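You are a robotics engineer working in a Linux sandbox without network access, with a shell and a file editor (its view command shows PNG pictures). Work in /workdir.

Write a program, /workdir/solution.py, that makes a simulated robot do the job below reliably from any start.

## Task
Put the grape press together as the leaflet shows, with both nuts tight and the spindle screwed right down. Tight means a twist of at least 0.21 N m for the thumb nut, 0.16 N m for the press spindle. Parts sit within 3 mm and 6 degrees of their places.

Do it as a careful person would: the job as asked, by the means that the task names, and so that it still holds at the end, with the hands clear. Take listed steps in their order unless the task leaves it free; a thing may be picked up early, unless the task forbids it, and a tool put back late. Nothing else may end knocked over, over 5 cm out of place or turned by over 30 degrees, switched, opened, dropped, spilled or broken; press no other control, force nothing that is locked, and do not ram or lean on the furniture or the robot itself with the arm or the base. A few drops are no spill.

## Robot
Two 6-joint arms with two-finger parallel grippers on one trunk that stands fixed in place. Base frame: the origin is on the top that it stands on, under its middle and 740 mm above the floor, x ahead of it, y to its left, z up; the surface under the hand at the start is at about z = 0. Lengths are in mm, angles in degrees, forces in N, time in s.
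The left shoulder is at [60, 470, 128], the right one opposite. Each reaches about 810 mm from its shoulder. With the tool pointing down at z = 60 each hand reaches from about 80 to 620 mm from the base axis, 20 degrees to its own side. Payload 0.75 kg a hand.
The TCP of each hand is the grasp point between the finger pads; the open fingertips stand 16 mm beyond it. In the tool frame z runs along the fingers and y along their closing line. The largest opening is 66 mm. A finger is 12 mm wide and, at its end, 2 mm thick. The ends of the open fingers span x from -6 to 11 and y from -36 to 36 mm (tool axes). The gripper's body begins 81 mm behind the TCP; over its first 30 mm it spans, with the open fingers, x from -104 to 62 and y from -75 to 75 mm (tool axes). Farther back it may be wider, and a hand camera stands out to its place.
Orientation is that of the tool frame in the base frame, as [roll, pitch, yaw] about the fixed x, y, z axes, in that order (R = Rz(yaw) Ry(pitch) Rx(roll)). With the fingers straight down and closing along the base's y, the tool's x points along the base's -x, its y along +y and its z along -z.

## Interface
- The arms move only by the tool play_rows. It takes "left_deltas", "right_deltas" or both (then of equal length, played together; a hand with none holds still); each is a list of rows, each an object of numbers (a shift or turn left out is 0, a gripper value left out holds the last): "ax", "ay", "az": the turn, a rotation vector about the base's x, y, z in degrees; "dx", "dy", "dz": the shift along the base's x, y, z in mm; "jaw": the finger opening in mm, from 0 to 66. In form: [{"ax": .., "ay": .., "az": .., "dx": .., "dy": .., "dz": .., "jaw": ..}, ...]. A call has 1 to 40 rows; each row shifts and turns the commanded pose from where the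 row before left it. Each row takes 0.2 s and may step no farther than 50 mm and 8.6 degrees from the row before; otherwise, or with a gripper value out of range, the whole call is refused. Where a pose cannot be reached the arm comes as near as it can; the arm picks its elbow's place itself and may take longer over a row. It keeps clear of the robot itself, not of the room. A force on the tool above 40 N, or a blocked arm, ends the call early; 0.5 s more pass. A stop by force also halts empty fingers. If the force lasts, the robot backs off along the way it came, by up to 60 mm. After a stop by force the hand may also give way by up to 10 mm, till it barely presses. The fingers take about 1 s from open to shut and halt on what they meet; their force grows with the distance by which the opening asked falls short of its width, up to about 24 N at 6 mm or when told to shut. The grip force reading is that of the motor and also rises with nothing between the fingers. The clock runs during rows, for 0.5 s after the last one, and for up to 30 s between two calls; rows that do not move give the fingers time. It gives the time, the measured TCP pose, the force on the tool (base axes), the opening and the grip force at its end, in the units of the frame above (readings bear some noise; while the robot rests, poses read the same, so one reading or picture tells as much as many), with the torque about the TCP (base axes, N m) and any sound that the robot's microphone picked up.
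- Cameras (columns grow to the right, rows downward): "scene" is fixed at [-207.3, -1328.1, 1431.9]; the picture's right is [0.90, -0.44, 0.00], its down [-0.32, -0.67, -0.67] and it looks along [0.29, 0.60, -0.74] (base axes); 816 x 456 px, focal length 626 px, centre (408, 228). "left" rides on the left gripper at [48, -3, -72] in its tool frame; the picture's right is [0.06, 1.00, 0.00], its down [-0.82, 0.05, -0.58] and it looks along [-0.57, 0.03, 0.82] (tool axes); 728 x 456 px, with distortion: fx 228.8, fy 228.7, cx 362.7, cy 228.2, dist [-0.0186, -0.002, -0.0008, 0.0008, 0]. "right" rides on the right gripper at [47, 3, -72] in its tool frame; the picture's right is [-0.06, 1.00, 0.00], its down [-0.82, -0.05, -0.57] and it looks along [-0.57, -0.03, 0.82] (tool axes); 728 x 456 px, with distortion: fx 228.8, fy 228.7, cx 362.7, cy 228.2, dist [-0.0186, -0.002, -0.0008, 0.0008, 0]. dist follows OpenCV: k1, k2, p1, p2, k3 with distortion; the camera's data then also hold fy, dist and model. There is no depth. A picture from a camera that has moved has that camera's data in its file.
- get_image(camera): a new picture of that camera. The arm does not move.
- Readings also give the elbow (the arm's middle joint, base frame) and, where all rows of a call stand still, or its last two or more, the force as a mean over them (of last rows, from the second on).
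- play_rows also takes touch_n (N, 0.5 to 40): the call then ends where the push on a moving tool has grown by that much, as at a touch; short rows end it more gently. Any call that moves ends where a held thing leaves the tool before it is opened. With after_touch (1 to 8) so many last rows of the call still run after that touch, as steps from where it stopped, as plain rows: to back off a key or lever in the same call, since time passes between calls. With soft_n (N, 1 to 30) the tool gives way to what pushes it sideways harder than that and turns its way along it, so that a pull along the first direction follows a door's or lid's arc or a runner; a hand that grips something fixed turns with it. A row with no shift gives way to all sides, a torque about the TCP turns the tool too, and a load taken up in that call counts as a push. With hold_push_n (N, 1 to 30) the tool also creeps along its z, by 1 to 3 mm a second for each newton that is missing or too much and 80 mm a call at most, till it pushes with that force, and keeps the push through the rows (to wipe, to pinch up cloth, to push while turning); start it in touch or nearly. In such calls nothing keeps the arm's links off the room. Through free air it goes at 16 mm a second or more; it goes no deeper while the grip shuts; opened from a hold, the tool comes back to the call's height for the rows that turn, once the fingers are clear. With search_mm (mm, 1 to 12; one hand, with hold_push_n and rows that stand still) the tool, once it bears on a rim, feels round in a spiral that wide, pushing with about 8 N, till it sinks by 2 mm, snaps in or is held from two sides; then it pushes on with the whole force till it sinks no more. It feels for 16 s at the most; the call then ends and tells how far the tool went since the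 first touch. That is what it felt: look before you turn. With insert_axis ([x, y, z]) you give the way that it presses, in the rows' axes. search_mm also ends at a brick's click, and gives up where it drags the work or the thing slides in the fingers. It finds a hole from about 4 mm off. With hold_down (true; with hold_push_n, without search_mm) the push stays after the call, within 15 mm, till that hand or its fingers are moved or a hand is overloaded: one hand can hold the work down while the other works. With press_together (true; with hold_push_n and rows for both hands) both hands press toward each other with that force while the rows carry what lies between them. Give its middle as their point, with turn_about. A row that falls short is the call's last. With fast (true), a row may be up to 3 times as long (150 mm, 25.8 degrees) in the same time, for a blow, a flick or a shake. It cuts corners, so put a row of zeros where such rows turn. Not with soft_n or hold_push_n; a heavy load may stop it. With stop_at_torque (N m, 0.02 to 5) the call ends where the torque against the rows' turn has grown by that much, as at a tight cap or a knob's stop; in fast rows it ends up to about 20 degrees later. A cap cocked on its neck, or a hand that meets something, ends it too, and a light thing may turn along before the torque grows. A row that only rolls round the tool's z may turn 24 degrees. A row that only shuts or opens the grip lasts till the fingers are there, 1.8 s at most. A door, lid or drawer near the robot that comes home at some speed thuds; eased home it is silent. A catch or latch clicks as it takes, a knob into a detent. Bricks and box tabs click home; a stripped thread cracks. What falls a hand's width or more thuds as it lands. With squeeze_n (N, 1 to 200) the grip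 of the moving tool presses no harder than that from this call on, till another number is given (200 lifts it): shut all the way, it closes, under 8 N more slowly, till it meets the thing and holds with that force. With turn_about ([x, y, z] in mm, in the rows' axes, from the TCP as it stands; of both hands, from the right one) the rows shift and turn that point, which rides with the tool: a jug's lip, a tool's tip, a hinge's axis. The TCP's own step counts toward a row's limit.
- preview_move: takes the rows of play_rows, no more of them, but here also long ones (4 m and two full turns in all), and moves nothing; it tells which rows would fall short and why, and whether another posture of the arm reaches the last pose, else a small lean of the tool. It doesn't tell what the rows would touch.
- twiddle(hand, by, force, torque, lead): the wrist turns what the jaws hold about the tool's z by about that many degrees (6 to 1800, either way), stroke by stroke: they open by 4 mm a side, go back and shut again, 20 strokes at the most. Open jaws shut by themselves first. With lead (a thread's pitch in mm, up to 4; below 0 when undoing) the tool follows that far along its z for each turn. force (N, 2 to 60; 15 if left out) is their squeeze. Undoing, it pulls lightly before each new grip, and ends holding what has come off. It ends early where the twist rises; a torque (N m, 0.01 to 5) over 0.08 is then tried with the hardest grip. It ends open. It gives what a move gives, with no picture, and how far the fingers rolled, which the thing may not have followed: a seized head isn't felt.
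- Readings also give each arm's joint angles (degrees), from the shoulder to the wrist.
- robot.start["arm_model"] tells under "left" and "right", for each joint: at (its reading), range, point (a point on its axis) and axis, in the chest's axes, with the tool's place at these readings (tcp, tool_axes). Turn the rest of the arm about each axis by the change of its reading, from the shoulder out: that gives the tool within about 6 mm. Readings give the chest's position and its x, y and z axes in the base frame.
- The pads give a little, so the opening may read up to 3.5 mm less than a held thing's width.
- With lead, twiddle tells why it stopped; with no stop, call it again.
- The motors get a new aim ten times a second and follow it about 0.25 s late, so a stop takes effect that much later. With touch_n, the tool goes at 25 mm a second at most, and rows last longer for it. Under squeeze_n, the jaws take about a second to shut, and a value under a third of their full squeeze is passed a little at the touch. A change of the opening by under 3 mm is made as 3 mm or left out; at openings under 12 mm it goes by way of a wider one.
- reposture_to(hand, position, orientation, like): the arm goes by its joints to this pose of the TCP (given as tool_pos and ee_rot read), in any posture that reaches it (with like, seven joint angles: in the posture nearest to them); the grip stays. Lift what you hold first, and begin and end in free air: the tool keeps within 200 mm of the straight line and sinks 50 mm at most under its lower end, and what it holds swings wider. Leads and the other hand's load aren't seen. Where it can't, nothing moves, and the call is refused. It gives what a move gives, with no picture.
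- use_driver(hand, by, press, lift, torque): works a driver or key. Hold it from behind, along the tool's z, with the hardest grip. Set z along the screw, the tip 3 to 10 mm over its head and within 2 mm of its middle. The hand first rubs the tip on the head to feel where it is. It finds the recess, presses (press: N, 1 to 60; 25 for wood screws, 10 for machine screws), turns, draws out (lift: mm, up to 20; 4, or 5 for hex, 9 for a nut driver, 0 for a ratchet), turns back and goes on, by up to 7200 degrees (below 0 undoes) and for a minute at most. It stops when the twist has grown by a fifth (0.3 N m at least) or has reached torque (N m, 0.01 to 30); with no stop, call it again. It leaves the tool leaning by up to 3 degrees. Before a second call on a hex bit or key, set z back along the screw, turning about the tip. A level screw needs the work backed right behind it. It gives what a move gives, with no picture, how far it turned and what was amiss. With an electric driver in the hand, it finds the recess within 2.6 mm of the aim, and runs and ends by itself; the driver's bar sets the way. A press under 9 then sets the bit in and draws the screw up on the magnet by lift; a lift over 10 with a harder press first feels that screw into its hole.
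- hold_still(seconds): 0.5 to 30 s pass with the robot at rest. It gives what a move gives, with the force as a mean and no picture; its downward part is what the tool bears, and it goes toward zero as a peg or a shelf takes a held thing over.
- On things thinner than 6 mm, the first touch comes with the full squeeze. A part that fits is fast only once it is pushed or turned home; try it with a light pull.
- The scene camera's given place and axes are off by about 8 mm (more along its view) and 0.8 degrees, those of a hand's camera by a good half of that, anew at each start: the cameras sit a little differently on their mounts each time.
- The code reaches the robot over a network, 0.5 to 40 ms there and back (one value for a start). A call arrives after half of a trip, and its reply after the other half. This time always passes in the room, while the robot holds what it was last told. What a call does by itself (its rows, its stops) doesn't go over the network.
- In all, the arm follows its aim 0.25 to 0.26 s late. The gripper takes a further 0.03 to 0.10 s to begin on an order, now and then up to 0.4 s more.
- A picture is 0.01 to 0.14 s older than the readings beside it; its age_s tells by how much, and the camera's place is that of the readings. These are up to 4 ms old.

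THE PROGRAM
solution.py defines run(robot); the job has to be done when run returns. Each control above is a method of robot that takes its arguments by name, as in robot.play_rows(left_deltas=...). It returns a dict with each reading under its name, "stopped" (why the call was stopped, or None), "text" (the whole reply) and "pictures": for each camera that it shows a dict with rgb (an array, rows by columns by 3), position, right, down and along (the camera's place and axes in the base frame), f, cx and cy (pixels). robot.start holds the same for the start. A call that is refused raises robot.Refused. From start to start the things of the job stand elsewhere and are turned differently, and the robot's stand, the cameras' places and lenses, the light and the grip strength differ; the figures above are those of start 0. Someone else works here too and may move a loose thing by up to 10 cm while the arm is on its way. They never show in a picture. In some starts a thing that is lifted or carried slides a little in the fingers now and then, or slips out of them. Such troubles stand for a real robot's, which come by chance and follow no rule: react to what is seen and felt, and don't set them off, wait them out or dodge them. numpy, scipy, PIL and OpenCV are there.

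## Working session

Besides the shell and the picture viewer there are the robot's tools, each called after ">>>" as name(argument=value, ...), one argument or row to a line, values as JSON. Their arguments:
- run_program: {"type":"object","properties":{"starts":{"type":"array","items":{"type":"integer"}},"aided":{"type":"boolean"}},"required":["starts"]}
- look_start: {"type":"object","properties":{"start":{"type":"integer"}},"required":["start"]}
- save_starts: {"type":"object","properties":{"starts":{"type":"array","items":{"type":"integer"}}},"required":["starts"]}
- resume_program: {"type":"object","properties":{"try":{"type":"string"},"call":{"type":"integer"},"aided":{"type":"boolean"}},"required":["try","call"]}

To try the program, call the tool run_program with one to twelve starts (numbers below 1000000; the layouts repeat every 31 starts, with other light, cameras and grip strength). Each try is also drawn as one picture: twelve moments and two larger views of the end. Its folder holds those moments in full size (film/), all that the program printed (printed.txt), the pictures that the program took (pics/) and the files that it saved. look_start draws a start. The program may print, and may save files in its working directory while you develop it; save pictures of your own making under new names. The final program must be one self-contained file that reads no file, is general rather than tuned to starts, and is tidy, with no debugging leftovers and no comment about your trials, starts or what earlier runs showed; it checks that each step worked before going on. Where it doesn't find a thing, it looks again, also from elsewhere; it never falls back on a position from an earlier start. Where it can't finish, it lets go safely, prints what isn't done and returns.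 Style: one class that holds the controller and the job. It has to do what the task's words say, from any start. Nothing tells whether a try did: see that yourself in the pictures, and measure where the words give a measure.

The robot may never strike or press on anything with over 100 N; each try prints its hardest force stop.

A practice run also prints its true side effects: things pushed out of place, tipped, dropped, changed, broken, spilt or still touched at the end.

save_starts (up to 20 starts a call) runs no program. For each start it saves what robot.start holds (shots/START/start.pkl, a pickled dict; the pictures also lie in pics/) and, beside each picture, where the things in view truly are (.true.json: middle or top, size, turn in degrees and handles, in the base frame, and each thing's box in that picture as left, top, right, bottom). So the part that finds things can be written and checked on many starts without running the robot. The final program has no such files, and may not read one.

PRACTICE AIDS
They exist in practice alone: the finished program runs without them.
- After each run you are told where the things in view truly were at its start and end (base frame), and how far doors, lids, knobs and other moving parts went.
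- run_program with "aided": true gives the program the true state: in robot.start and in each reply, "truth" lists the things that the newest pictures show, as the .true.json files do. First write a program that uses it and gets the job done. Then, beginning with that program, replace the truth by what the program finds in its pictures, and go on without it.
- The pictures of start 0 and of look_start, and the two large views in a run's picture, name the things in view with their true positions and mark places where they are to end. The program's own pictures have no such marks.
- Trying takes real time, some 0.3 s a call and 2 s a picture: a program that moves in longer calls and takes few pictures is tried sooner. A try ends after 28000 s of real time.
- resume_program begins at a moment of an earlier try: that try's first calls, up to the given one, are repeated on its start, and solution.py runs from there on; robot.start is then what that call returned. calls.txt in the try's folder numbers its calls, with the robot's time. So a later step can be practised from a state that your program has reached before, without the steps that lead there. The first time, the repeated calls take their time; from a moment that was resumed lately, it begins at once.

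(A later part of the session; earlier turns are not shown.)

```bash
cd /workdir/src; cat f_move.py g_look.py
```

```text
class Assembler:
    """Drives both arms, keeps track of the things on the table and does the job."""

    def __init__(self, robot):
        self.robot, self.random = robot, np.random.default_rng(1)
        self.things, self.pan, self.done = [], None, []
        self.unknown = [box((100, 800), (-700, 700), (0, 195)), box((640, 900), (-450, 450), (0, 270))]   # yet to be seen
        self.arms = {side: Record(side=side, outward=np.sign(pose[1, 3]), calibration=np.zeros(21), lead=LEAD.copy(),
                                  aim=None, sure=False, held=None, grip=None, parked=False, watching=False)
                     for side, pose in SHOULDER.items()}
        self.sense(robot.start)
        for arm in self.arms.values():
            picture = robot.start["pictures"][arm.side]
            camera = frame(picture["position"])
            camera[:3, :3] = Rotation.from_matrix(np.c_[picture["right"], picture["down"], picture["along"]]).as_matrix()
            arm.mount = inverse(links(arm.side, arm.joints)[2]) @ camera

    # ------------------------------------------------------------ moving

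    def sense(self, reply):
        for side, arm in self.arms.items():
            reading = frame(reply[f"{side}_tool_pos"])
            reading[:3, :3] = Rotation.from_euler("xyz", reply[f"{side}_ee_rot"], degrees=True).as_matrix()
            arm.joints, arm.gap = solve(side, reading), reply[f"{side}_finger_gap"]
        return reply

    def tool(self, arm, joints=None):
        return true_links(arm.side, arm.joints if joints is None else joints, arm.calibration)[2]

    def posture(self, arm, tool, give=0.0, point=PAD):
        """The joints that put the tool at this pose, or None. To reach it, it may lean by give about its point."""
        spot = carry(tool, point)
        outward = shift(*spot) @ about(2, heading(spot - SHOULDER[arm.side][:3, 3]))
        for lean in np.linspace(0, give, int(np.ceil(give / 2)) + 1):
            joints = solve(arm.side, shift(*-arm.calibration[12:15]) @ outward @ about(1, -lean) @ inverse(outward) @ tool)
            joints -= joint_errors(joints, arm.calibration)
            if joint_room(arm.side, joints) >= 0:
                return joints
        return None

    def reaching(self, arm, tool, give=0.0, point=PAD):
        if (joints := self.posture(arm, tool, give, point)) is None:
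            raise Setback("a place is out of reach")
        return joints

    def other(self, arm):
        return self.arms["left" if arm.side == "right" else "right"]

    def leads(self, arm, joints):
        return arm.lead + LEAD_PER_MM * apart(links(arm.side, joints)[2], SHOULDER[arm.side])

    def idle_aim(self, arm):
        """The aim that leaves the arm where it is."""
        return np.clip(arm.joints + self.leads(arm, arm.joints).mean(0), JOINT_LOW[arm.side] - 0.5, JOINT_HIGH[arm.side] + 0.5)

    def take_aim(self, arm):
        """Makes the commanded pose known again, by commanding the one that the arm is in. For free air only."""
        aim = self.idle_aim(arm)
        pose = links(arm.side, aim)[2]
        try:
            self.sense(self.robot.reposture_to(hand=arm.side, position=pose[:3, 3].tolist(), orientation=Rotation.from_matrix(
                pose[:3, :3]).as_euler("xyz", degrees=True).tolist()))
        except self.robot.Refused:
            arm.aim = aim if arm.aim is None else arm.aim
        else:
            arm.aim, arm.sure = aim, True

    def send(self, arm, aims, **options):
        """Commands the joints to these aims, one a row; tells whether the rows ran to their end."""
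        rows, command = [], links(arm.side, arm.aim)[2]
        for aim in aims:
            more, command = rows_between(command, links(arm.side, aim)[2])
            rows += more
        arm.aim = solve(arm.side, command)
        for first in range(0, len(rows), 40):
            reply = self.sense(self.robot.play_rows(**{f"{arm.side}_deltas": rows[first:first + 40]}, **options))
            if reply["stopped"] or "out of reach" in reply["text"]:
                arm.aim, arm.sure = arm.joints.copy(), False
                return False
        return True

    def play(self, arm, path, learn=False, **options):
        """Takes the joints along a path. Each joint's aim leads it by its friction and by its sag."""
        resting, aims, way = arm.joints.copy(), [arm.aim], np.zeros(6)
        for joints in path:
            go, (back, on) = np.abs(joints - resting) > SMALLEST_TURN, self.leads(arm, joints)
            way[go], resting[go] = np.sign(joints - resting)[go], joints[go]
            aims.append(np.where(go, joints + np.where(way > 0, on, back), aims[-1]))
        ran = self.send(arm, aims[1:], **options)
        if ran and learn:
            lesson = np.array([way < 0, way > 0]) * np.clip(resting - arm.joints, -1, 1)
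            arm.lead = LEAD + np.clip(0.9 * (arm.lead - LEAD) + 0.45 * lesson, -1.5, 1.5)
        return ran

    def relax(self, arm):
        """Stops pressing on what the hand touches."""
        self.send(arm, [self.idle_aim(arm)])

    def paced(self, arm, start, goal, step):
        """The shares of a way, one for each row, at so many mm a row, with a gentle start and end."""
        tools = links(arm.side, np.linspace(start, goal, 9))[2]
        moves = twist(inverse(tools[:-1]) @ tools[1:])
        count = int(np.ceil(max(length(moves[:, :3]).sum() / step, length(moves[:, 3:]).sum() / 7, 1)))
        if count < 3:
            return np.linspace(0, 1, count + 1)[1:]
        return np.r_[np.linspace(0.5 / count, 1 - 0.5 / count, count), 1 - 0.12 / count, 1]

    def glide(self, arm, goal, step=12.0):
        """Moves the tool in a straight line to these joints."""
        ends = links(arm.side, [arm.joints, goal])[2]
        return self.play(arm, [solve(arm.side, between(*ends, share)) for share in self.paced(arm, arm.joints, goal, step)])

    def spare_wrist(self, arm, joints, point, slack):
        """The joints, but with wrist joints left alone that are within slack, since they move in jerks.

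        The first three joints make up for it at the tool's point."""
        spared = np.where((np.abs(joints - arm.joints) < slack) & (np.arange(6) > 2), arm.joints, joints)
        for _ in range(3):
            spots = carry(self.tool(arm, spared + 0.01 * np.eye(4, 6, -1)), point)
            spared[:3] += np.linalg.solve((spots[1:] - spots[0]).T / 0.01, carry(self.tool(arm, joints), point) - spots[0])
        return spared if joint_room(arm.side, spared) > -0.6 else joints

    def settle(self, arm, joints, tolerance=1.5, point=PAD):
        for _ in range(4):
            goal = self.spare_wrist(arm, joints, point, 1.0)
            if (goal[3:] == arm.joints[3:]).all() and length(
                    carry(self.tool(arm, goal), point) - carry(self.tool(arm), point)) < tolerance:
                break
            self.play(arm, [goal], learn=True)

    def set_jaw(self, arm, opening, **options):
        if abs(opening - arm.gap) > 2:
            self.sense(self.robot.play_rows(**{f"{arm.side}_deltas": [{"jaw": float(opening)}]}, **options))

    # ------------------------------------------------------------ keeping clear

    def solids(self, without=()):
        return [solid for thing in self.things if all(thing is not other for other in without)
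                for solid in placed(thing.pose, thing.shape.solids)]

    def obstacles(self, arm, without=()):
        """All but the table that the arm has to keep clear of. The wall on the left stands beyond the parts."""
        wall = max([590] + [carry(thing.pose, thing.shape.edges[:, :3])[:, 1].max() + 45 for thing in self.things])
        return (self.solids([*without, arm.held]) + ROBOT + self.unknown + [box((-400, 1200), (wall, 1000), (0, 1200))])

    def other_arm(self, arm):
        other = self.other(arm)
        elbow, _, tool = true_links(other.side, other.joints, other.calibration)
        return [box((-40, 340), (-40, 40), (-40, 40), elbow)] + placed(tool, hand_solids(other.gap))

    def clearance(self, arm, joints, solids):
        elbow, _, tool = true_links(arm.side, joints, arm.calibration)
        balls = hand_balls(round(arm.gap))
        if arm.held:
            balls = np.vstack([balls, skin(placed(arm.grip, arm.held.shape.solids))])
        return np.minimum(room(tool, balls, solids), room(elbow, FOREARM_BALLS, solids))

    def route(self, arm, goal):
        """Postures through which the arm gets to these joints with room to spare, or None."""
        solids, start = self.obstacles(arm) + self.other_arm(arm), arm.joints
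        ends = self.tool(arm, np.array([start, goal]))[:, :3, 3]
        spare = self.clearance(arm, np.array([start, goal]), solids) - 1.5
        checked = {}

        def free(a, b):
            if (key := (a.tobytes(), b.tobytes())) not in checked:
                path = np.linspace(a, b, len(self.paced(arm, a, b, 14)) * 3 // 2 + 2)
                away = length(self.tool(arm, path)[:, None, :3, 3] - ends)
                needed = np.minimum((spare + 0.2 * away).min(1), 24)
                checked[key] = all((self.clearance(arm, path[k::4], solids) >= needed[k::4]).all() for k in (2, 0, 1, 3)
                                   if k < len(path))
            return checked[key]

        def raised(joints, angle):
            return np.clip(joints + angle * np.array([0, -1, 0, 0, 0.5, 0]), JOINT_LOW[arm.side], JOINT_HIGH[arm.side])

        def detours():
            for up, down in sorted(product((0, 6, 12, 20, 30, 42), repeat=2), key=sum):
                yield [raised(joints, angle) for joints, angle in ((start, up), (goal, down)) if angle]
            for _ in range(150):
                yield [raised(joints + self.random.normal(size=6) * (6, 6, 12, 0, 10, 15), self.random.uniform(0, 35))
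                       for joints in (start, goal)]

        for vias in detours():
            stops = [start, *vias, goal]
            legs = list(zip(stops, stops[1:]))
            if all(free(a, b) for a, b in legs[::2] + legs[1::2]):
                return stops
        return None

    def travel(self, arm, goal):
        """Goes through free air to these joints, after the other arm has made way."""
        if not (self.other(arm).parked or self.other(arm).watching or arm.watching):
            self.park(self.other(arm))
        if not arm.sure:
            self.take_aim(arm)
        stops = self.route(arm, goal)
        if stops is None:
            raise Setback("no free way for the arm")
        arm.parked = False
        path = [a + share * (b - a) for a, b in zip(stops, stops[1:]) for share in self.paced(arm, a, b, 32)]
        if not self.play(arm, path, learn=True):
            raise Setback("the arm was stopped on its way")

    def park(self, arm):
        arm.parked = True
        try:
            self.travel(arm, self.posture(arm, shift(290, 420 * arm.outward, 300) @ pointing(-15 * arm.outward)))
        except Setback:
            arm.parked = False
            raise
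        arm.parked = True

    # ------------------------------------------------------------ seeing

    def snap(self, arm):
        picture = self.robot.get_image(camera=arm.side)["pictures"][arm.side]
        return Record(arm=arm, picture=picture, joints=arm.joints, gap=arm.gap)

    def view(self, shot):
        arm, tool = shot.arm, self.tool(shot.arm, shot.joints)
        return make_view(shot.picture, tool @ arm.mount @ frame(arm.calibration[15:18], arm.calibration[18:]), tool, shot.gap)

    def vantage(self, arm, target, distance, swing=0, lean=0, roll=0):
        """Joints from which the camera sees the target, as near to the asked side, lean and roll as can be."""
        facing = heading(np.subtract(target[:2], SHOULDER[arm.side][:2, 3])) + swing
        solids = self.obstacles(arm)
        trials = product((0, 10, -10, 20, -20, 32, -32, 44), (0, 45, -45, 90, -90), (0, 40, 80, 130))
        for more, turn, back in sorted(trials, key=lambda trial: np.abs(trial) @ (1, 0.2, 0.3)):
            joints = self.posture(arm, camera_on(target, distance + back, pointing(facing + turn, lean + more) @ about(2, roll)))
            if joints is not None and self.clearance(arm, joints, solids) > 25:
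                return joints
        raise Setback("no place to look from")

    def look_at(self, arm, target, distance, **stance):
        self.travel(arm, self.vantage(arm, np.array(target, float), distance, **stance))
        return self.snap(arm)

    def survey(self, arm, y):
        """Pictures of a strip of the table on this arm's side."""
        shots = []
        for x in (90, 260, 430, 590):
            with suppress(Setback):
                swing = -heading((x - 60, arm.outward * (y - 470)))
                shots.append(self.look_at(arm, (x, arm.outward * y, 0), 400, swing=swing, lean=(x - 260) / 20))
        return shots

    def calibrate(self, shots):
        """Works out how the arms and their cameras are truly bent, from the fingertips and from views of the pan."""
        mounts, sightings, pan = {side: arm.mount for side, arm in self.arms.items()}, [], None

        def update():
            nonlocal pan
            calibrations, pan = calibrated(mounts, sightings)
            for side, arm in self.arms.items():
                arm.calibration = calibrations[side]

        def learn(shot, known):
            view = self.view(shot)
            guesses = [pan] if known else likely_places(view, PAN, 3 if pan is None else 1)
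            if pan is not None:
                guesses = [shift(*guess[:3, 3]) @ level(shift(*-pan[:3, 3]) @ pan) for guess in guesses]
            result = max((best_fit(view, PAN, guess, LOOSE, 20) for guess in guesses), key=merit, default=NO_FIT)
            if result.match < 0.55 or result.share < 0.45:
                return False
            sightings.append((shot.arm.side, shot.joints, *sighting(view, result)))
            update()
            return True

        for arm in self.arms.values():
            best = NO_FIT
            for shot in (shot for shot in shots if shot.arm is arm and best.match < 0.85):
                view = self.view(shot)
                view.free[:] = True
                result = best_fit(view, finger_shape(shot.gap), self.tool(arm, shot.joints), (6, 6, 6, 0.3, 0.3, 0.3), 60, enough=0.9)
                if result.match > best.match:
                    best, seen = result, sighting(view, result)
            if best.match > 0.5:
                sightings.append((arm.side, None, *seen))
        of_fingers, useful = len(sightings), []
        for arm in self.arms.values():
            good = []
            for swing, lean, roll, distance in PAN_VIEWS:
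                with suppress(Setback):
                    middle = (340, -30) if pan is None else pan[:2, 3]
                    shot = self.look_at(arm, (*middle, RING_TOP), distance, swing=swing, lean=lean, roll=roll)
                    good += [shot] * learn(shot, len(good) > 2)
                if len(good) == 8:
                    break
            if len(good) < 4:
                raise Setback("the pan was not found")
            useful += good
        if turn := right_way_round(map(self.view, useful), pan):
            pan = pan @ about(2, turn)
            sightings[of_fingers:] = [(shot.arm.side, shot.joints, *sighting(view, best_fit(view, PAN, pan, LOOSE, 6)))
                                      for shot in useful for view in [self.view(shot)]]
            update()
        self.pan = self.add("pan", PAN, pan)

    def add(self, name, own, pose, base=None):
        self.things.append(Record(name=name, shape=own, pose=pose, base=base, firm=base is not None, rest=np.eye(4)))
        return self.things[-1]

    def relocate(self, thing, pose):
        """Moves a thing in the mind, with all that stands on it."""
        change = pose @ inverse(thing.pose)
        for member in self.things:
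            if member is thing or member.base is thing:
                member.pose = change @ member.pose

    def behold(self, view, thing, doubt=3.0, tries=4, others=()):
        """Fits a thing that stands on the table, with all that is firm on it; gives the fit, or None if it is not seen."""
        members = [member for member in self.things if member is thing or member.base is thing and member.firm]
        ground = thing.pose @ inverse(thing.rest)
        own = joined([(member.shape, inverse(ground) @ member.pose) for member in members])
        tipping = 5.0 if thing.shape is SPINDLE else max(0.7, doubt / 8)
        result = best_fit(view, own, level(ground), (doubt, doubt, max(2.5, doubt / 2), tipping, tipping, doubt / 2), tries,
                          self.solids(members) + list(others))
        if result.match < (0.42 if thing.shape is SPINDLE else 0.52) or result.share < 0.12:
            return None
        result.pose = result.pose @ thing.rest
        return result

    def observe(self, view, thing, doubt=3.0, tries=4):
        if result := self.behold(view, thing, doubt, tries):
            self.relocate(thing, result.pose)
        return result

    def stand_by(self, arm, spot):
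        """Has the other hand's camera watch this spot from the side."""
        watcher = self.other(arm)
        facing, solids = heading(spot - SHOULDER[watcher.side][:3, 3]), self.obstacles(watcher) + self.other_arm(watcher)
        points = spot + 30 * np.array(list(product((-1, 1), repeat=3)))
        stances = []
        for swing, lean, distance in product(range(-75, 76, 15), (35, 45, 55, 65), (230, 270, 320)):
            tool = camera_on(spot, distance, pointing(facing + swing, lean))
            joints = self.posture(watcher, tool)
            if joints is not None and self.clearance(watcher, joints, solids) > 45:
                blind = hidden(carry(tool, (48, 0, -72)), points, self.other_arm(watcher)).mean()
                stances.append((100 * blind + abs(swing) / 6 + abs(lean - 55) / 3 + distance / 8, joints))
        watcher.watching = True
        for _, joints in sorted(stances, key=lambda stance: stance[0])[:4]:
            with suppress(Setback):
                return self.travel(watcher, joints)
        watcher.watching = False

    def candidates(self, shots, own, others):
        results = [best_fit(view, own, guess, (15, 15, 3, 1, 1, 10), 3, others)
                   for view in map(self.view, shots) for guess in likely_places(view, own, 3, others)]
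        chosen = []
        for result in sorted(results, key=merit, reverse=True):
            if merit(result) > 0.25 and all(apart(result.pose, other.pose) > 20 for other in chosen):
                chosen.append(result)
        return chosen

    def find(self, arm, own, without=(), near=None):
        """Finds a shape on the table and makes sure of it from close by; gives its pose.

        It tries the last survey first, or the place near, and then looks from elsewhere."""
        others, sure = self.solids(without), 0.5 if own is LYING_SPINDLE else 0.62
        distance = 240 + 0.6 * np.ptp(own.edges[:, :3], axis=0).max()
        for stage in ("near", 330, 140, 520) if near is not None else ("known", 140, 520, 330):
            if stage == "near":
                shots = [self.look_at(arm, (*near[:2, 3], 0), 380)]
            else:
                shots = arm.shots if stage == "known" else self.survey(arm, stage)
            for candidate in self.candidates(shots, own, others)[:3]:
                with suppress(Setback):
                    view = self.view(self.look_at(arm, carry(candidate.pose, (0, 0, own.patch[1])), distance))
                    guesses = [candidate.pose] + [guess for guess in likely_places(view, own, 3, others)
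                                                  if apart(guess, candidate.pose) < 60]
                    result = max((best_fit(view, own, guess, (10, 10, 3, 2, 2, 10), 5, others) for guess in guesses), key=merit)
                    if merit(result) > sure and abs(result.pose[2, 3]) < 9:
                        return result.pose
        return None
```

```bash
cd /workdir/src; cat h_handle.py i_job.py
```

```text
    # ------------------------------------------------------------ planning a grasp

    def headroom(self, thing, pose, depth):
        """How far a thing has to be over this pose to be well clear of all around it."""
        rises = np.arange(depth + 22, depth + 130, 8.0)
        free = room(np.array([shift(z=rise) @ pose for rise in rises]), skin(thing.shape.solids), self.solids([thing])) > 14
        return rises[free.argmax()] if free.any() else rises[-1]

    def effort(self, arm, tool, width, depth, rise, solids):
        """How awkward it is to have the tool here, to draw it back and to lift it; infinite if it cannot be done."""
        poses = [tool, shift(z=depth + 8) @ tool, tool @ shift(z=-30), shift(z=rise) @ tool]
        postures = []
        for pose, give in zip(poses, (0, 0, 4, (rise - depth) / 7)):
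            postures.append(self.posture(arm, pose, give))
            if postures[-1] is None:
                return np.inf
        balls, postures = hand_balls(width + 8), np.array(postures)
        poses = np.array(poses + [tool @ shift(z=-15), shift(z=rise / 2) @ tool])
        space = min(room(poses, balls, solids, table=False).min(), room(tool, balls[balls[:, 2] < -20], []),
                    room(links(arm.side, postures)[0], FOREARM_BALLS, solids).min() - 8)
        if space < 1.5 or room(tool, balls, []) < 0:
            return np.inf
        strain = max(0, 14 - joint_room(arm.side, postures[:2]).min()) / 6 + abs(postures[0, 3]) / 60 + abs(postures[0, 5]) / 200
        return strain + max(0, 10 - space) / 2.5

    def efforts(self, thing, pose, depth=0.0, steepest=90, arms=None):
        """For each arm and grasp that can have the thing at this pose: the least effort and the thing's turn for it."""
        table, rise = {}, self.headroom(thing, pose, depth)
        for arm in arms or self.arms.values():
            solids = self.obstacles(arm, [thing])
            solids = [solid for solid in solids if gaps(pose[None, :3, 3], [solid], 400)[0] < 400]
            for number, hold in enumerate(thing.shape.grasps if apart(pose, SHOULDER[arm.side]) < 860 else ()):
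                if abs(hold.lean) <= steepest:
                    turns = np.arange(0, 360, thing.shape.period or 15)
                    costs = [self.effort(arm, pose @ about(2, turn) @ hold.pose, hold.width, depth, rise, solids) for turn in turns]
                    if min(costs) < np.inf:
                        table[arm.side, number] = min(costs) + hold.cost / 2, turns[np.argmin(costs)]
        return table

    def pair(self, thing, picks, places, place):
        """The easiest way to take the thing to a place with one grasp, or None."""
        key = min(picks.keys() & places.keys(), key=lambda key: picks[key][0] + places[key][0], default=None)
        if key is None:
            return None
        hold, (first, turn), (second, final) = thing.shape.grasps[key[1]], picks[key], places[key]
        return Record(arm=self.arms[key[0]], thing=thing, hold=about(2, turn) @ hold.pose, width=hold.width, cost=first + second,
                      place=target(place.base, place.seat @ about(2, final - turn), place.depth), placing=second)

    def picks(self, thing):
        return self.efforts(thing, thing.pose, 0 if thing.base is None else 22)

    def places(self, thing, place):
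        return self.efforts(thing, seat_of(place), place.depth, place.steepest)

    def stopover(self, thing, picks, places, place):
        """A plan that sets the thing down on the table where a second grasp can take it on to its place."""
        rest = SPINDLE_REST if thing.shape is SPINDLE else np.eye(4)
        yaws = np.arange(0, 360 if thing.shape is SPINDLE else thing.shape.period or 1, 45)
        sides = {side for side, _ in picks} | {side for side, _ in places}
        spots = [(x, y) for x, y in product(range(170, 520, 30), range(-450, 451, 30))
                 if all(280 < length(np.subtract((x, y), SHOULDER[side][:2, 3])) < 680 for side in sides if len(sides) > 1)]
        poses = np.array([shift(x, y) @ about(2, yaw) @ rest for (x, y), yaw in product(spots, yaws)])
        space = room(poses, skin(thing.shape.solids)[::3], self.solids([thing]) + ROBOT, table=False)
        reach = np.max([np.abs(length(poses[:, :2, 3] - SHOULDER[side][:2, 3]) - 420) for side in sides], axis=0)
        order = np.argsort(reach / 6 - np.minimum(space, 60) + self.random.uniform(0, 15, len(poses)))
        plans = []
        for pose in poses[order[space[order] > 22][:40]]:
            there = self.efforts(thing, pose, arms=[self.arms[side] for side in sides])
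            first, second = self.pair(thing, picks, there, target(None, pose, 0)), self.pair(thing, there, places, place)
            if first and second:
                first.cost += second.cost
                plans.append(first)
            if len(plans) == 4:
                break
        return min(plans, key=lambda plan: plan.cost, default=None)

    # ------------------------------------------------------------ taking hold and letting go

    def inspect(self, arm, thing, tool):
        """Looks at a thing from just behind where the tool is or will be; tells whether the thing is there."""
        spot, turn, solids = carry(tool, PAD), shift(*-tool[:3, 3]) @ tool, self.obstacles(arm)
        for distance in np.arange(140, 260, 20) + 0.25 * np.ptp(thing.shape.edges[:, :3], axis=0).max():
            joints = self.posture(arm, camera_on(spot, distance, turn), 14)
            if joints is not None and self.clearance(arm, joints, solids) > 14:
                break
        else:
            joints = self.vantage(arm, spot, 220)
        self.travel(arm, joints)
        view = self.view(self.snap(arm))
        if thing.base is None:
            return self.observe(view, thing, 8, 10)
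        if not self.observe(view, thing.base, 3 if thing.base is self.pan else 8, 8) and thing.base is not self.pan:
            return False
        result = best_fit(view, thing.shape, thing.pose, (1, 1, 3, 2, 2, 2), 8, self.solids([thing]))
        if result.match > 0.45:
            thing.pose = result.pose
        return result.match > 0.45

    def backed_off(self, arm, tool, thing):
        """The joints with the tool drawn back along itself till the fingers are clear of the thing."""
        poses = np.array([tool @ shift(z=-back) for back in range(20, 70, 6)])
        free = room(poses, hand_balls(round(arm.gap)), placed(thing.pose, thing.shape.solids), table=False) > 11
        for pose in poses[free.argmax() if free.any() else -1::-1]:
            if (joints := self.posture(arm, pose, 10)) is not None:
                return joints
        raise Setback("the hand cannot draw back")

    def reach_for(self, arm, thing, hold, width):
        """Puts the open fingers round the thing."""
        tool, solids = thing.pose @ hold, self.obstacles(arm, [thing])
        opening = next((width + more for more in (18, 14, 11) if room(tool, hand_balls(width + more), solids, table=False) > 4
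                        and room(tool, hand_balls(width + more), []) > 0.5), width + 8)
        goal = self.posture(arm, tool, 3)
        if goal is None:
            raise Setback(f"the {thing.name} is out of reach")
        self.set_jaw(arm, opening)
        before = self.backed_off(arm, tool, thing)
        self.travel(arm, before)
        self.settle(arm, before, 2.0)
        self.glide(arm, goal, 8)
        self.settle(arm, goal, 1.3)
        if length(carry(self.tool(arm), PAD) - carry(tool, PAD)) > 4.5:
            self.glide(arm, before)
            raise Setback(f"the fingers did not get round the {thing.name}")
        return before

    def holds(self, arm):
        return arm.width - 5.5 < arm.gap < arm.width + 4

    def pick(self, plan):
        arm, thing, expected = plan.arm, plan.thing, plan.thing.pose
        if not self.inspect(arm, thing, thing.pose @ plan.hold):
            self.search(arm, thing)
            raise Setback(f"the {thing.name} was not where it had been")
        if apart(thing.pose, expected) > 20:
            raise Setback(f"the {thing.name} has moved")
        before = self.reach_for(arm, thing, plan.hold, plan.width)
        off = twist(shift(*-PAD) @ inverse(self.tool(arm)) @ thing.pose @ plan.hold @ shift(*PAD))
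        arm.width = plan.width
        self.relax(arm)
        self.set_jaw(arm, 0)
        if not self.holds(arm):
            self.set_jaw(arm, min(plan.width + 10, WIDE))
            self.glide(arm, before)
            raise Setback(f"the grip on the {thing.name} failed")
        rise = self.headroom(thing, thing.pose, 0 if thing.base is None else 22)
        off *= (1, 0, 1, thing.shape is SPINDLE, 1, 0)
        arm.grip = arm.first_grip = shift(*PAD) @ frame(off[:3], off[3:]) @ shift(*-PAD) @ inverse(plan.hold)
        arm.held, thing.base = thing, None
        start = self.tool(arm) @ arm.grip
        if not self.glide(arm, self.carrying(arm, start, rise, rise / 4), 9):
            raise Setback(f"the {thing.name} did not come free")

    def release(self, arm):
        thing = arm.held
        thing.pose = self.tool(arm) @ arm.grip
        self.relax(arm)
        self.set_jaw(arm, arm.width + 8)
        arm.held = None
        self.glide(arm, self.backed_off(arm, self.tool(arm), thing), 8)

    # ------------------------------------------------------------ putting a part in its place

    def carrying(self, arm, pose, height, give=3.0):
        """The joints that have the held thing so high over this pose."""
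        joints = self.posture(arm, shift(z=height) @ pose @ inverse(arm.grip), give, arm.grip[:3, 3])
        if joints is None:
            raise Setback(f"the place for the {arm.held.name} is out of reach")
        return joints

    def in_hand(self, arm, view):
        """Fits the held thing in the hand's own picture."""
        tool, thing = self.tool(arm), arm.held
        spread = np.array((2, 0.8, 1.5, 5 if thing.name in ("spindle", "hoop") else 1.5, 3, 1.5))
        pivot = inverse(arm.first_grip) @ shift(*PAD)
        result = best_fit(view, thing.shape, tool @ arm.first_grip, spread, 4, pivot=pivot)
        if result.match < 0.62:
            slid = best_fit(view, thing.shape, tool @ arm.grip, spread * (3, 1, 4, 2, 3, 1), 25, pivot=pivot)
            if slid.match > result.match + 0.1:
                result, arm.first_grip = slid, inverse(tool) @ slid.pose
        if result.match < 0.35:
            result = Record(pose=tool @ arm.grip, frame=tool @ arm.grip @ pivot, doubt=np.diag(np.square(2 * spread)))
        return result

    def sight(self, arm, base):
        """Sees how the held thing sits in the fingers and where its base is; tells whether the base was seen."""
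        if not self.holds(arm):
            raise Setback(f"the {arm.held.name} slipped out of the fingers")
        view, thing, watcher = self.view(self.snap(arm)), arm.held, self.other(arm)
        part = self.in_hand(arm, view)
        thing.pose = part.pose
        own = base and (self.observe(view, base) or self.observe(view, base, 10, 20))
        if base and watcher.watching:
            view, hand = self.view(self.snap(watcher)), self.other_arm(watcher)
            if again := self.behold(view, base, 12, 12, hand):
                own = own or Record(pose=base.pose, frame=base.pose, doubt=np.diag(np.square((6, 6, 4, 1, 1, 1))))
                change = again.pose @ inverse(base.pose)
                seen = best_fit(view, thing.shape, change @ thing.pose, (8, 8, 8, 8, 8, 8), 20,
                                placed(change, self.solids([thing]) + hand))
                if seen.match > 0.5:
                    thing.pose, pose = fused(part, own, seen, again)
                    self.relocate(base, pose)
        arm.grip = inverse(self.tool(arm)) @ thing.pose
        return base is None or own is not None

    def dip_per_mm(self, arm):
        return np.degrees(1 / apart(self.tool(arm) @ arm.grip, SHOULDER[arm.side]))

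    def line_up(self, arm, joints):
        """Gets the held thing a few mm over where these joints have it, so that the shoulder alone can dip it there.

        Gives the joints at the end of that dip."""
        tip = arm.grip[:3, 3]
        for attempt in range(12):
            goal = self.spare_wrist(arm, joints, tip, 1.0 if attempt < 3 else 2.5)
            dipped, hover = arm.joints.copy(), goal.copy()
            dipped[1], height = goal[1], (goal[1] - arm.joints[1]) / self.dip_per_mm(arm)
            miss = apart(self.tool(arm, dipped) @ arm.grip, self.tool(arm, goal) @ arm.grip)
            if (goal[3:] == arm.joints[3:]).all() and miss < 0.45 + 0.04 * attempt and 1 < height < 14:
                break
            hover[1] = arm.joints[1] if 3 < height < 12 else goal[1] - 7 * self.dip_per_mm(arm)
            self.play(arm, [hover], learn=True)
        return goal

    def dip(self, arm, angle):
        """Turns the shoulder alone."""
        goal = arm.joints.copy()
        goal[1] = angle
        return self.play(arm, np.linspace(arm.joints, goal, 5)[1:])

    def height_over(self, arm, place):
        return (self.tool(arm) @ arm.grip)[2, 3] - seat_of(place)[2, 3]

    def enter(self, arm, place):
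        """Lines the held thing up over its seat by sight and dips it, again and again, until it goes in."""
        for attempt in range(14):
            stray = self.random.normal(size=2) * np.clip(0.3 * (attempt - 1), 0, 1.5)
            for _ in range(3):
                before = self.tool(arm)
                self.sight(arm, place.base)
                goal = self.line_up(arm, self.carrying(arm, shift(*stray) @ seat_of(place), place.depth))
                change = twist(inverse(before @ arm.grip) @ self.tool(arm) @ arm.grip)
                if length(change[:2]) < 4 and length(change[3:]) < 2:
                    break
            for push in (7, 12):
                self.dip(arm, goal[1] + push * self.dip_per_mm(arm))
                if self.height_over(arm, place) < place.depth - 4.5:
                    return
            self.dip(arm, goal[1] - 7 * self.dip_per_mm(arm))
        raise Setback(f"the {arm.held.name} does not go in")

    def press_home(self, arm, place):
        for push in (3, 9):
            start = self.tool(arm) @ arm.grip
            goal = self.carrying(arm, shift(*start[:2, 3] - seat_of(place)[:2, 3]) @ seat_of(place), -push, 6)
            self.glide(arm, self.spare_wrist(arm, goal, arm.grip[:3, 3], 1.2), 5)
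            if self.height_over(arm, place) < 1.5:
                break

    def hover(self, arm, place):
        """Carries the held thing to just over its place."""
        rise = self.headroom(arm.held, seat_of(place), place.depth)
        give = (rise - place.depth) / 5 + 3
        self.travel(arm, self.carrying(arm, seat_of(place), rise, give))
        if seat_of(place)[2, 3] > 50:
            arm.held.pose = self.tool(arm) @ arm.grip
            self.stand_by(arm, carry(seat_of(place), (0, 0, place.depth)))
        if not self.sight(arm, place.base):
            self.search(arm, place.base)
            raise Setback(f"the {place.base.name} was not where it had been")
        if rise > place.depth + 30:
            self.settle(arm, self.carrying(arm, seat_of(place), rise, give), 2.0, arm.grip[:3, 3])
        self.glide(arm, self.carrying(arm, seat_of(place), place.depth + 9, 5), 9)

    def put(self, arm, place):
        thing = arm.held
        self.hover(arm, place)
        if place.depth:
            self.enter(arm, place)
        self.press_home(arm, place)
        self.release(arm)
        self.other(arm).watching = False
        thing.base, thing.firm, thing.pose = place.base, False, seat_of(place)
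        if place.base is None:
            thing.rest = inverse(level(place.seat @ inverse(thing.rest))) @ place.seat

    # ------------------------------------------------------------ the job

    def search(self, arm, thing):
        raise Setback("lost " + thing.name)

    def take_stock(self):
        """Clears the hands from the middle, calibrates the arms and finds all the parts."""
        for arm in self.arms.values():
            self.take_aim(arm)
            self.play(arm, np.linspace(arm.joints, arm.joints + (0, -7, 0, 0, 4, 0), 4)[1:])
        for arm in self.arms.values():
            arm.shots = self.survey(arm, 330)
        shots = [shot for arm in self.arms.values() for shot in arm.shots]
        self.calibrate(shots)
        leaflets = self.candidates(shots[2::4] + shots[3::4], LEAFLET, self.solids())
        self.unknown[0] = box((100, 800), (-700, 700), (0, 100))
        if leaflets and leaflets[0].match > 0.75:
            self.add("leaflet", LEAFLET, leaflets[0].pose)
            del self.unknown[1]
        for side, name, own in STOCK[::1]:
            pose = self.find(self.arms[side], own)
            if pose is None:
                pose = self.find(self.arms["left" if side == "right" else "right"], own)
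            if pose is None:
                raise Setback(f"the {name} was not found")
            if own is FULL_RACK:
                rack = self.add(name, RACK, pose)
                for slot in SLOTS:
                    self.add("stave", STAVE, pose @ slot, rack)
            elif own is LYING_SPINDLE:
                self.add(name, SPINDLE, pose @ SPINDLE_REST).rest = SPINDLE_REST
            else:
                self.add(name, own, pose)
        del self.unknown[0]

    def named(self, name):
        return [thing for thing in self.things if thing.name == name]

    def find_pan_again(self, arm):
        old = level(self.pan.pose)
        for swing, distance in ((0, 320), (40, 380), (-40, 420)):
            view = self.view(self.look_at(arm, carry(old, (0, 0, RING_TOP)), distance, swing=swing, lean=10))
            guesses = [shift(*guess[:2, 3] - old[:2, 3]) @ old @ about(2, turn)
                       for guess in likely_places(view, PAN, 1) + [old] for turn in (0, -8, 8, -15, 15)]
            result = max((best_fit(view, PAN, guess, (10, 10, 3, 1, 1, 8), 4, self.solids([self.pan])) for guess in guesses), key=merit)
            if merit(result) > 0.55:
                return self.relocate(self.pan, result.pose @ about(2, right_way_round([view], result.pose)))
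        raise Setback("the pan was not seen again")

    def bring(self, thing, place):
        for _ in range(3):
            picks, places = self.picks(thing), self.places(thing, place)
            plan = self.pair(thing, picks, places, place) or self.stopover(thing, picks, places, place)
            if plan is None:
                raise Setback(f"no grasp takes the {thing.name} to its place")
            self.pick(plan)
            if plan.place.base is not None:
                return plan
            self.put(plan.arm, plan.place)

    def fit_part(self, name, seat, depth):
        thing = self.named(name)[0]
        self.finish(self.bring(thing, target(self.pan, seat, depth)))

    def finish(self, plan):
        """Puts the held part in its place and makes sure that it sits there."""
        self.put(plan.arm, plan.place)
        seen = self.inspect(plan.arm, plan.thing, self.tool(plan.arm))
        off = inverse(seat_of(plan.place)) @ plan.thing.pose
        if not seen or length(off[:3, 3]) > 3.5 or tilt(off) > 4:
            raise Setback(f"the {plan.thing.name} does not sit in its place")
        plan.thing.pose, plan.thing.firm = seat_of(plan.place), True

    def next_stave(self):
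        """The plan for the stave that had best go in next: the hard pockets first, with an eye to all the others."""
        staves = [stave for stave in self.named("stave") if stave.base is not self.pan]
        pockets = [target(self.pan, about(2, 30 * k) @ shift(POCKET_RADIUS, 0, FLOOR) @ about(2, 90), RING_TOP - FLOOR) for k in range(12)]
        pockets = [pocket for pocket in pockets if all(stave.base is not self.pan or apart(stave.pose, seat_of(pocket)) > 15
                                                       for stave in self.named("stave"))]
        picks, places = [self.picks(stave) for stave in staves], [self.places(staves[0], pocket) for pocket in pockets]
        plans = [[self.pair(stave, own, there, pocket) for there, pocket in zip(places, pockets)] for stave, own in zip(staves, picks)]
        costs = [[plan.cost if plan else 40 for plan in row] for row in plans]
        chosen = [plans[row][column] for row, column in zip(*linear_sum_assignment(costs)) if plans[row][column]]
        if not chosen:
            return self.stopover(staves[0], picks[0], places[0], pockets[0])
        return max(chosen, key=lambda plan: 2 * plan.placing - plan.cost + 3 * (not plan.arm.parked)
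                   + 6 * (abs(plan.place.seat[1, 3]) < 1))

    def fit_stave(self):
        plan = self.next_stave()
        self.pick(plan)
        self.finish(plan)
```

```bash
cd /workdir/src; cat x_dev.py s1.py build.sh; cat ../dev/lib.py ../dev/full.py ../dev/sub.py ../dev/t.py ../dev/mont.py; ls ../runs
```

```text
# ======== development harness
import pickle, time, traceback, sys, base64, zlib, io, os
np.set_printoptions(linewidth=200, suppress=True, precision=1)
LOG = open('log.txt', 'w')
def say(*a): print(*a, file=LOG, flush=True)
TRACE = open('trace.txt', 'w')
class Rec:
    def __init__(s, r, n=0): s.r = r; s.start = r.start; s.Refused = r.Refused; s.n = n; s.last = r.start; s.truth = {}
    def __getattr__(s, n):
        def f(**k):
            s.n += 1
            try: o = getattr(s.r, n)(**k)
            except s.r.Refused as e: say(s.n, n, 'REFUSED', e); raise
            if n != 'get_image':
                s.last = o; h = k.get('hand') or ('left' if 'left_deltas' in k else 'right'); rows = k.get(h + '_deltas', [])
                print(s.n, n[:5], h[0], len(rows), 'd', np.array([sum(r.get(a, 0) for r in rows) for a in ('dx', 'dy', 'dz', 'ax', 'ay', 'az')]), 'p', np.array(o[h + '_tool_pos']), 'q', np.delete(o[h + '_joint angles'], 2), 'F', o[h + '_force'], 'T', o[h + '_ft_torque'], 'g', o[h + '_finger_gap'], o[h + '_finger_force'], 'STOP' * bool(o.get('stopped')), file=TRACE, flush=True)
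                notes = [l for l in o['text'].split('\n') if not l.startswith(('left_', 'right_', 'time', 'chest', 'truth'))]
                if o.get('stopped') or n != 'play_rows' or any(w in o['text'] for w in ('reach', 'sound', 'hear')): say(s.n, n, (o.get('stopped') or '')[:90], '|', ' '.join(x for x in notes if 'joints allow' not in x)[:300])
            else: s.truth = o.get('truth')
            return o
        return f
SHAPES = {k: v for k, v in globals().items() if isinstance(v, Record) and hasattr(v, 'solids')}
class Pk(pickle.Pickler):
    def persistent_id(s, o): return next((k for k, v in SHAPES.items() if v is o), None)
class Up(pickle.Unpickler):
    def persistent_load(s, k): return SHAPES[k]
_best_fit = best_fit; FITS = []; CUR = Record(n=0)
def best_fit(view, own, guess, spread, tries, others=(), **k):
    r = _best_fit(view, own, guess, spread, tries, others, **k)
    name = next((k for k, v in SHAPES.items() if v is own), 'group')
    if r.pose is not None:
        FITS.append((view.n, own.edges[::1] if name == 'group' else None, name, view.pose, r.pose, r.match, guess))
        if CUR.n: say('    fit', view.n, name, f'{r.match:.2f}/{r.share:.2f}', 'd', twist(inverse(guess) @ r.pose), 'at', r.pose[:3, 3])
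    elif CUR.n: say('    fit', view.n, name, 'none')
    return r
class Dev(Assembler):
    def snap(s, arm):
        shot = super().snap(arm); shot.n = s.robot.n; p = shot.picture
        cv2.imwrite(f'v{shot.n}.png', p['rgb'][..., ::-1]); META[shot.n] = dict(pic={k: v for k, v in p.items() if k != 'rgb'}, side=arm.side, joints=shot.joints, gap=shot.gap, truth=s.robot.truth, grip=arm.grip if arm.held else None)
        return shot
    def view(s, shot):
        v = super().view(shot); v.n = shot.n
        if shot.n in META: META[shot.n].update(camera=v.pose, tool=s.tool(shot.arm, shot.joints))
        return v
    def send(s, arm, aims, **k):
        q0, a0 = arm.joints.copy(), arm.aim.copy(); ok = super().send(arm, aims, **k); r = s.robot.last
        JOINTS.append(dict(n=s.robot.n, side=arm.side, q0=q0, a0=a0, aims=np.array(aims), a=arm.aim.copy(), q=arm.joints.copy(), ok=ok, held=arm.held and arm.held.name, F=r[arm.side + '_force'], T=r[arm.side + '_ft_torque'], opt=k)); return ok
    def mark(s, tag):
        for a in s.arms.values(): a.shots = []
        b = io.BytesIO(); Pk(b).dump({k: v for k, v in vars(s).items() if k != 'robot'}); open(f'state{s.robot.n}.pkl', 'wb').write(b.getvalue())
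        say(f'== {tag} call {s.robot.n} t={s.robot.last.get("time", 0):.0f} cpu={time.process_time():.0f}')
    def pick(s, p):
        say(s.robot.n, 'pick', p.thing.name, p.arm.side, 'at', p.thing.pose[:3, 3], 'w', p.width, 'tilt', round(180 - tilt(p.thing.pose @ p.hold)), 'cost', round(p.cost, 1), 'to', seat_of(p.place)[:3, 3])
        super().pick(p); say(s.robot.n, '  gap', p.arm.gap)
    def sight(s, arm, base):
        r = super().sight(arm, base); t = arm.held
        say(s.robot.n, '  sight', r, 'grip change', twist(shift(*-PAD) @ arm.grip @ inverse(arm.first_grip) @ shift(*PAD)), 'on base', twist(inverse(base.pose) @ t.pose) if base else '', 'tilt', round(tilt(t.pose), 1)); s.truths(t.name.split()[-1], 'pan'); return r
    def truths(s, *names):
        for o in s.robot.truth or []:
            if any(n in o['name'] for n in names): say('      truth', {k: v for k, v in o.items() if k not in ('box', 'size')})
    def line_up(s, arm, j):
        n = s.robot.n; g = super().line_up(arm, j); d = arm.joints.copy(); d[1] = g[1]
        say(s.robot.n, '  line_up', s.robot.n - n, 'calls; miss', (s.tool(arm, d) @ arm.grip - s.tool(arm, g) @ arm.grip)[:3, 3], 'ang', twist(s.tool(arm) @ inverse(s.tool(arm, j)))[3:], 'lead', (arm.lead - LEAD).ravel()); return g
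    def height_over(s, arm, p):
        h = super().height_over(arm, p); say(s.robot.n, f'  height {h:.1f} of {p.depth} off', (s.tool(arm) @ arm.grip - seat_of(p))[:2, 3], 'F', s.robot.last[arm.side + '_force'], 'gap', arm.gap); return h
META = {}; JOINTS = []
def run(robot):
    d = Dev.__new__(Dev) if STATE else Dev(Rec(robot, RESUME))
    try:
        if STATE:
            vars(d).update(Up(io.BytesIO(zlib.decompress(base64.b64decode(STATE)))).load()); d.robot = Rec(robot, RESUME); CUR.n = 1
            for a in d.arms.values(): vars(a).setdefault('lead', LEAD.copy()); vars(a).setdefault('watching', False)
            if 'left_tool_pos' in robot.start: d.sense(robot.start)
        script(d)
    except Exception as e:
        say(traceback.format_exc()); print('FAILED', d.robot.n, repr(e))
    finally:
        pickle.dump((META, FITS), open('meta.pkl', 'wb')); pickle.dump(JOINTS, open('joints.pkl', 'wb')); d.mark('end')
def script(d):
    d.take_stock(); d.mark('stock'); CUR.n = 1
    quick = abs(d.pan.pose[1, 3] + 115) < 15 and abs(d.pan.pose[0, 3] - 382) < 15
    d.fit_part('drain board', shift(z=FLOOR), 14); d.mark('drain')
    if not quick:
        for k in range(12): d.fit_stave(); d.mark('stave')
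        d.fit_part('hoop', shift(z=100) @ about(2, 15), 14); d.mark('hoop')
    d.fit_part('pressing plate', shift(z=57.3), 10 if quick else 61); d.mark('plate')
    d.fit_part('beam', shift(z=POST_TOP), STUD_TOP - POST_TOP); d.mark('beam')
#!/bin/bash
# build.sh script.py [run_dir call]  -> development solution.py
cd /workdir/src
cat [a-i]_*.py x_dev.py > ../solution.py
if [ -n "$2" ]; then python -c "
import zlib,base64;print('RESUME=$3;STATE=',repr(base64.b64encode(zlib.compress(open('/workdir/runs/$2/state$3.pkl','rb').read())).decode()))" >> ../solution.py; else echo "RESUME=0;STATE=None" >> ../solution.py; fi
cat $1 >> ../solution.py; python -m py_compile ../solution.py
import sys,pickle,glob,time
src=''.join(open(f).read() for f in sorted(glob.glob('/workdir/src/[a-d]_*.py')))
exec(compile(src,'src','exec'))
from mont import mont
np.set_printoptions(linewidth=200,suppress=True,precision=2)
def reading(r,h):
    T=frame(r[h+'_tool_pos']);T[:3,:3]=Rotation.from_euler('xyz',r[h+'_ee_rot'],degrees=True).as_matrix();return T
def campose(p):
    T=frame(p['position']);T[:3,:3]=Rotation.from_matrix(np.c_[p['right'],p['down'],p['along']]).as_matrix();return T
def shots(f):
    L=pickle.load(open(f,'rb'));S=[];last=None
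    for e in L:
        n,k,r=e[:3]
        if n=='get_image':
            h=k['camera']
            if h=='scene' or last is None: S.append(None);continue
            p=r['pictures'][h];T=reading(last,h)
            S.append(Record(side=h,pic=p,q=solve(h,T),gap=last[h+'_finger_gap'],mount=inverse(T)@campose(p),truth=r.get('truth',[])))
        elif 'left_tool_pos' in r: last=r
    return S
def view(s,cal,mount=None):
    T=true_links(s.side,s.q,cal)[2]
    return make_view(s.pic,T@(s.mount if mount is None else mount)@frame(cal[15:18],cal[18:]),T,s.gap)
def draw(v,items,sc=1,col=(0,255,0)):
    im=cv2.resize(np.clip(v.image[...,::-1],0,255).astype(np.uint8),None,fx=sc,fy=sc,interpolation=cv2.INTER_CUBIC)
    c,_=cv2.findContours(v.free.astype(np.uint8),cv2.RETR_LIST,cv2.CHAIN_APPROX_SIMPLE);cv2.drawContours(im,[(x*sc).astype(int) for x in c],-1,(255,128,0))
    for sh,T in items:
        E=visible_edges(sh,carry(inverse(T),v.eye))
        for u in project(v,carry(T,E[:,:3])): cv2.circle(im,tuple(int(x) for x in (u*sc+(sc-1)/2)*16),10,col,-1,cv2.LINE_AA,4)
    return im
def ground(v,u,z):
    p=cv2.undistortPoints(np.array([[u]],float),np.array([[v.focal[0],0,v.centre[0]],[0,v.focal[1],v.centre[1]],[0,0,1]]),np.array(v.lens,float))[0,0]
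    d=v.pose[:3,:3]@[*p,1];return v.eye+d*(z-v.eye[2])/d[2]
class Run:
    def __init__(s,name):
        s.dir=glob.glob(f'/workdir/runs/{name}*')[0]; s.meta,s.fits=pickle.load(open(s.dir+'/meta.pkl','rb'))
    def view(s,n):
        m=s.meta[n]; p=dict(m['pic'],rgb=cv2.imread(f'{s.dir}/v{n}.png')[...,::-1]); v=make_view(p,m['camera'],m['tool'],m['gap']); v.tool=m['tool']; v.grip=m['grip']; v.n=n; return v
    def show(s,n,sc=1,only=None):
        v=s.view(n); items=[(globals()[f[2]] if f[1] is None else shape([],[f[1]]),f[4]) for f in s.fits if f[0]==n and (only is None or f[2]==only)]
        return draw(v,items,sc)
import sys,pickle,glob,time,io,os
os.chdir('/workdir/tmp')
src=''.join(open(f).read() for f in sorted(glob.glob('/workdir/src/[a-i]_*.py')))
exec(compile(src,'src','exec'))
_lib=open('/workdir/dev/lib.py').read(); sys.path.insert(0,'/workdir/dev'); exec(_lib[_lib.index('from mont'):])
SHAPES={k:v for k,v in globals().items() if isinstance(v,Record) and hasattr(v,'solids')}
class Up(pickle.Unpickler):
    def persistent_load(s,k): return SHAPES[k]
def state(run,n):
    d=Assembler.__new__(Assembler); vars(d).update(Up(open(glob.glob(f'/workdir/runs/{run}*/state{n}.pkl')[0],'rb')).load()); return d
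def sub(f,*pairs):
    f='/workdir/src/'+f;s=open(f).read()
    for a,b in pairs:
        assert s.count(a)==1,(f,a,s.count(a))
        s=s.replace(a,b)
    open(f,'w').write(s)
def cut(f,start,end,new):
    f='/workdir/src/'+f;s=open(f).read()
    assert s.count(start)==1,(start,s.count(start))
    a=s.index(start);b=s.index(end,a+1) if end else len(s)
    open(f,'w').write(s[:a]+new+s[b:])
from lib import *
R=Run('022_start1')
best={}
for f in R.fits:
    if f[2] in('FULL_RACK','PAN','HOOP','BEAM','NUT','DRAIN','PLATE','BLOCK','LYING_SPINDLE') and f[5]>best.get((f[2],f[0]),(0,))[0]: best[f[2],f[0]]=(f[5],f[4][:3,3])
for k,v in sorted(best.items()):
    if v[0]>.4: print(k,R.meta[k[1]]['side'][0],round(v[0],2),v[1].round())
import sys,cv2,numpy as np
def mont(files,cols,out,scale=1.0,labels=None):
    ims=[cv2.imread(f) if isinstance(f,str) else f for f in files]
    ims=[cv2.resize(i,None,fx=scale,fy=scale,interpolation=cv2.INTER_AREA if scale<1 else cv2.INTER_CUBIC) for i in ims]
    h=max(i.shape[0] for i in ims);w=max(i.shape[1] for i in ims)
    rows=(len(ims)+cols-1)//cols
    M=np.zeros((rows*h,cols*w,3),np.uint8)
    for k,i in enumerate(ims):
        M[k//cols*h:k//cols*h+i.shape[0],k%cols*w:k%cols*w+i.shape[1]]=i
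        l=labels[k] if labels else (files[k][-28:] if isinstance(files[k],str) else str(k))
        cv2.putText(M,l,(k%cols*w+3,k//cols*h+14),0,0.45,(0,255,255),1)
    cv2.imwrite(out,M)
if __name__=='__main__':
    mont(sys.argv[4:],int(sys.argv[2]),sys.argv[1],float(sys.argv[3]))
002_start1
003_start0
004_start0
005_start0
006_start31
007_start0
008_start13
009_start1
009_start11
009_start12
009_start4
009_start7
009_start9
010_start12
011_start12
012_start0
013_start0
014_start0
015_start0
016_start0
017_start0
018_start0
019_start0
019_start31
020_start0
021_start0
022_start0
022_start1
```

```bash
cd /workdir/dev; python t.py; sed -n 1,200p ../runs/022_start1/log.txt | cut -c1-220 | tail -30
```

```text
('BEAM', 8) l 0.72 [378. 386.   2.]
('BEAM', 10) l 0.78 [379. 386.   0.]
('BEAM', 12) l 0.71 [377. 385.   1.]
('BEAM', 112) l 0.77 [378. 386.   1.]
('BLOCK', 17) r 0.64 [ 253. -319.   -3.]
('BLOCK', 19) r 0.85 [ 293. -511.    4.]
('BLOCK', 65) r 0.97 [ 293. -512.    5.]
('DRAIN', 17) r 0.85 [ 435. -415.    0.]
('DRAIN', 19) r 0.86 [ 434. -414.   -0.]
('DRAIN', 21) r 0.82 [ 433. -414.    0.]
('DRAIN', 63) r 0.85 [ 433. -414.   -0.]
('FULL_RACK', 17) r 0.81 [ 280. -357.    2.]
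('FULL_RACK', 19) r 0.82 [231. 121.   2.]
('FULL_RACK', 59) r 0.81 [232. 121.   0.]
('FULL_RACK', 74) l 0.72 [ 280. -357.    0.]
('FULL_RACK', 76) l 0.65 [ 280. -357.   -0.]
('FULL_RACK', 107) r 0.73 [ 279. -357.    1.]
('HOOP', 12) l 0.78 [456. 140.  -1.]
('HOOP', 14) l 0.73 [457. 139.  -1.]
('HOOP', 110) l 0.73 [457. 140.  -1.]
('LYING_SPINDLE', 17) r 0.46 [40. 11. -1.]
('LYING_SPINDLE', 19) r 0.69 [ 266. -651.   -4.]
('LYING_SPINDLE', 67) r 0.6 [ 263. -651.   -6.]
('NUT', 8) l 0.78 [ 79. 171.   1.]
('NUT', 10) l 0.67 [166. 250.  -4.]
('NUT', 114) l 0.8 [ 80. 171.  -6.]
('NUT', 116) l 0.79 [167. 251.  -3.]
('PAN', 26) l 0.61 [ 376. -136.   -1.]
('PAN', 28) l 0.66 [ 348. -136.    0.]
('PAN', 30) l 0.72 [ 349. -134.    2.]
('PAN', 32) l 0.63 [ 345. -134.   -1.]
('PAN', 34) l 0.67 [ 344. -133.    0.]
('PAN', 36) l 0.73 [ 344. -132.    0.]
('PAN', 38) l 0.65 [ 343. -131.    0.]
('PAN', 40) l 0.62 [ 343. -130.    1.]
('PAN', 43) r 0.56 [ 360. -138.   -7.]
('PAN', 45) r 0.83 [ 355. -130.    7.]
('PAN', 47) r 0.92 [ 345. -123.   -1.]
('PAN', 49) r 0.79 [ 368. -122.   -0.]
('PAN', 51) r 0.83 [ 367. -120.   -1.]
('PAN', 53) r 0.88 [ 367. -121.    0.]
('PAN', 55) r 0.92 [ 366. -122.   -1.]
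('PAN', 57) r 0.84 [ 366. -121.   -1.]
('PLATE', 17) r 0.42 [ 294. -342.   -0.]
('PLATE', 19) r 0.42 [ 437. -422.   -3.]
('PLATE', 21) r 0.8 [ 469. -612.   -2.]
('PLATE', 23) r 0.46 [ 467. -601.    6.]
('PLATE', 61) r 0.85 [ 468. -609.   -1.]
3 reposture_to  | 
== stock call 116 t=267 cpu=99
116 pick drain board right at [ 433.  -413.9   -0.4] w 17 tilt 2 cost 0.1 to [ 367.3 -119.9   24. ]
    fit 119 group 0.80/0.90 d [ 0.2 -0.   0.1  0.9 -0.3 -0.4] at [ 433.2 -413.9    0.1]
127   gap 16.8
128 play_rows stopped in row 6 (right hand): the held thing left the tool; the commanded pose is now the | stopped in row 6 (right hand): the held thing left the tool; the commanded pose is now the measured one
Traceback (most recent call last):
  File "solution.py", line 1547, in run
    script(d)
    ~~~~~~^^^
  File "solution.py", line 1556, in script
    d.fit_part('drain board', shift(z=FLOOR), 14); d.mark('drain')
    ~~~~~~~~~~^^^^^^^^^^^^^^^^^^^^^^^^^^^^^^^^^^^
  File "solution.py", line 1442, in fit_part
    self.finish(self.bring(thing, target(self.pan, seat, depth)))
    ~~~~~~~~~~~^^^^^^^^^^^^^^^^^^^^^^^^^^^^^^^^^^^^^^^^^^^^^^^^^^
  File "solution.py", line 1446, in finish
    self.put(plan.arm, plan.place)
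    ~~~~~~~~^^^^^^^^^^^^^^^^^^^^^^
  File "solution.py", line 1370, in put
    self.hover(arm, place)
    ~~~~~~~~~~^^^^^^^^^^^^
  File "solution.py", line 1357, in hover
    self.travel(arm, self.carrying(arm, seat_of(place), rise, give))
    ~~~~~~~~~~~^^^^^^^^^^^^^^^^^^^^^^^^^^^^^^^^^^^^^^^^^^^^^^^^^^^^^
  File "solution.py", line 920, in travel
    raise Setback("the arm was stopped on its way")
<run_path>.Setback: the arm was stopped on its way

== end call 128 t=285 cpu=100
```

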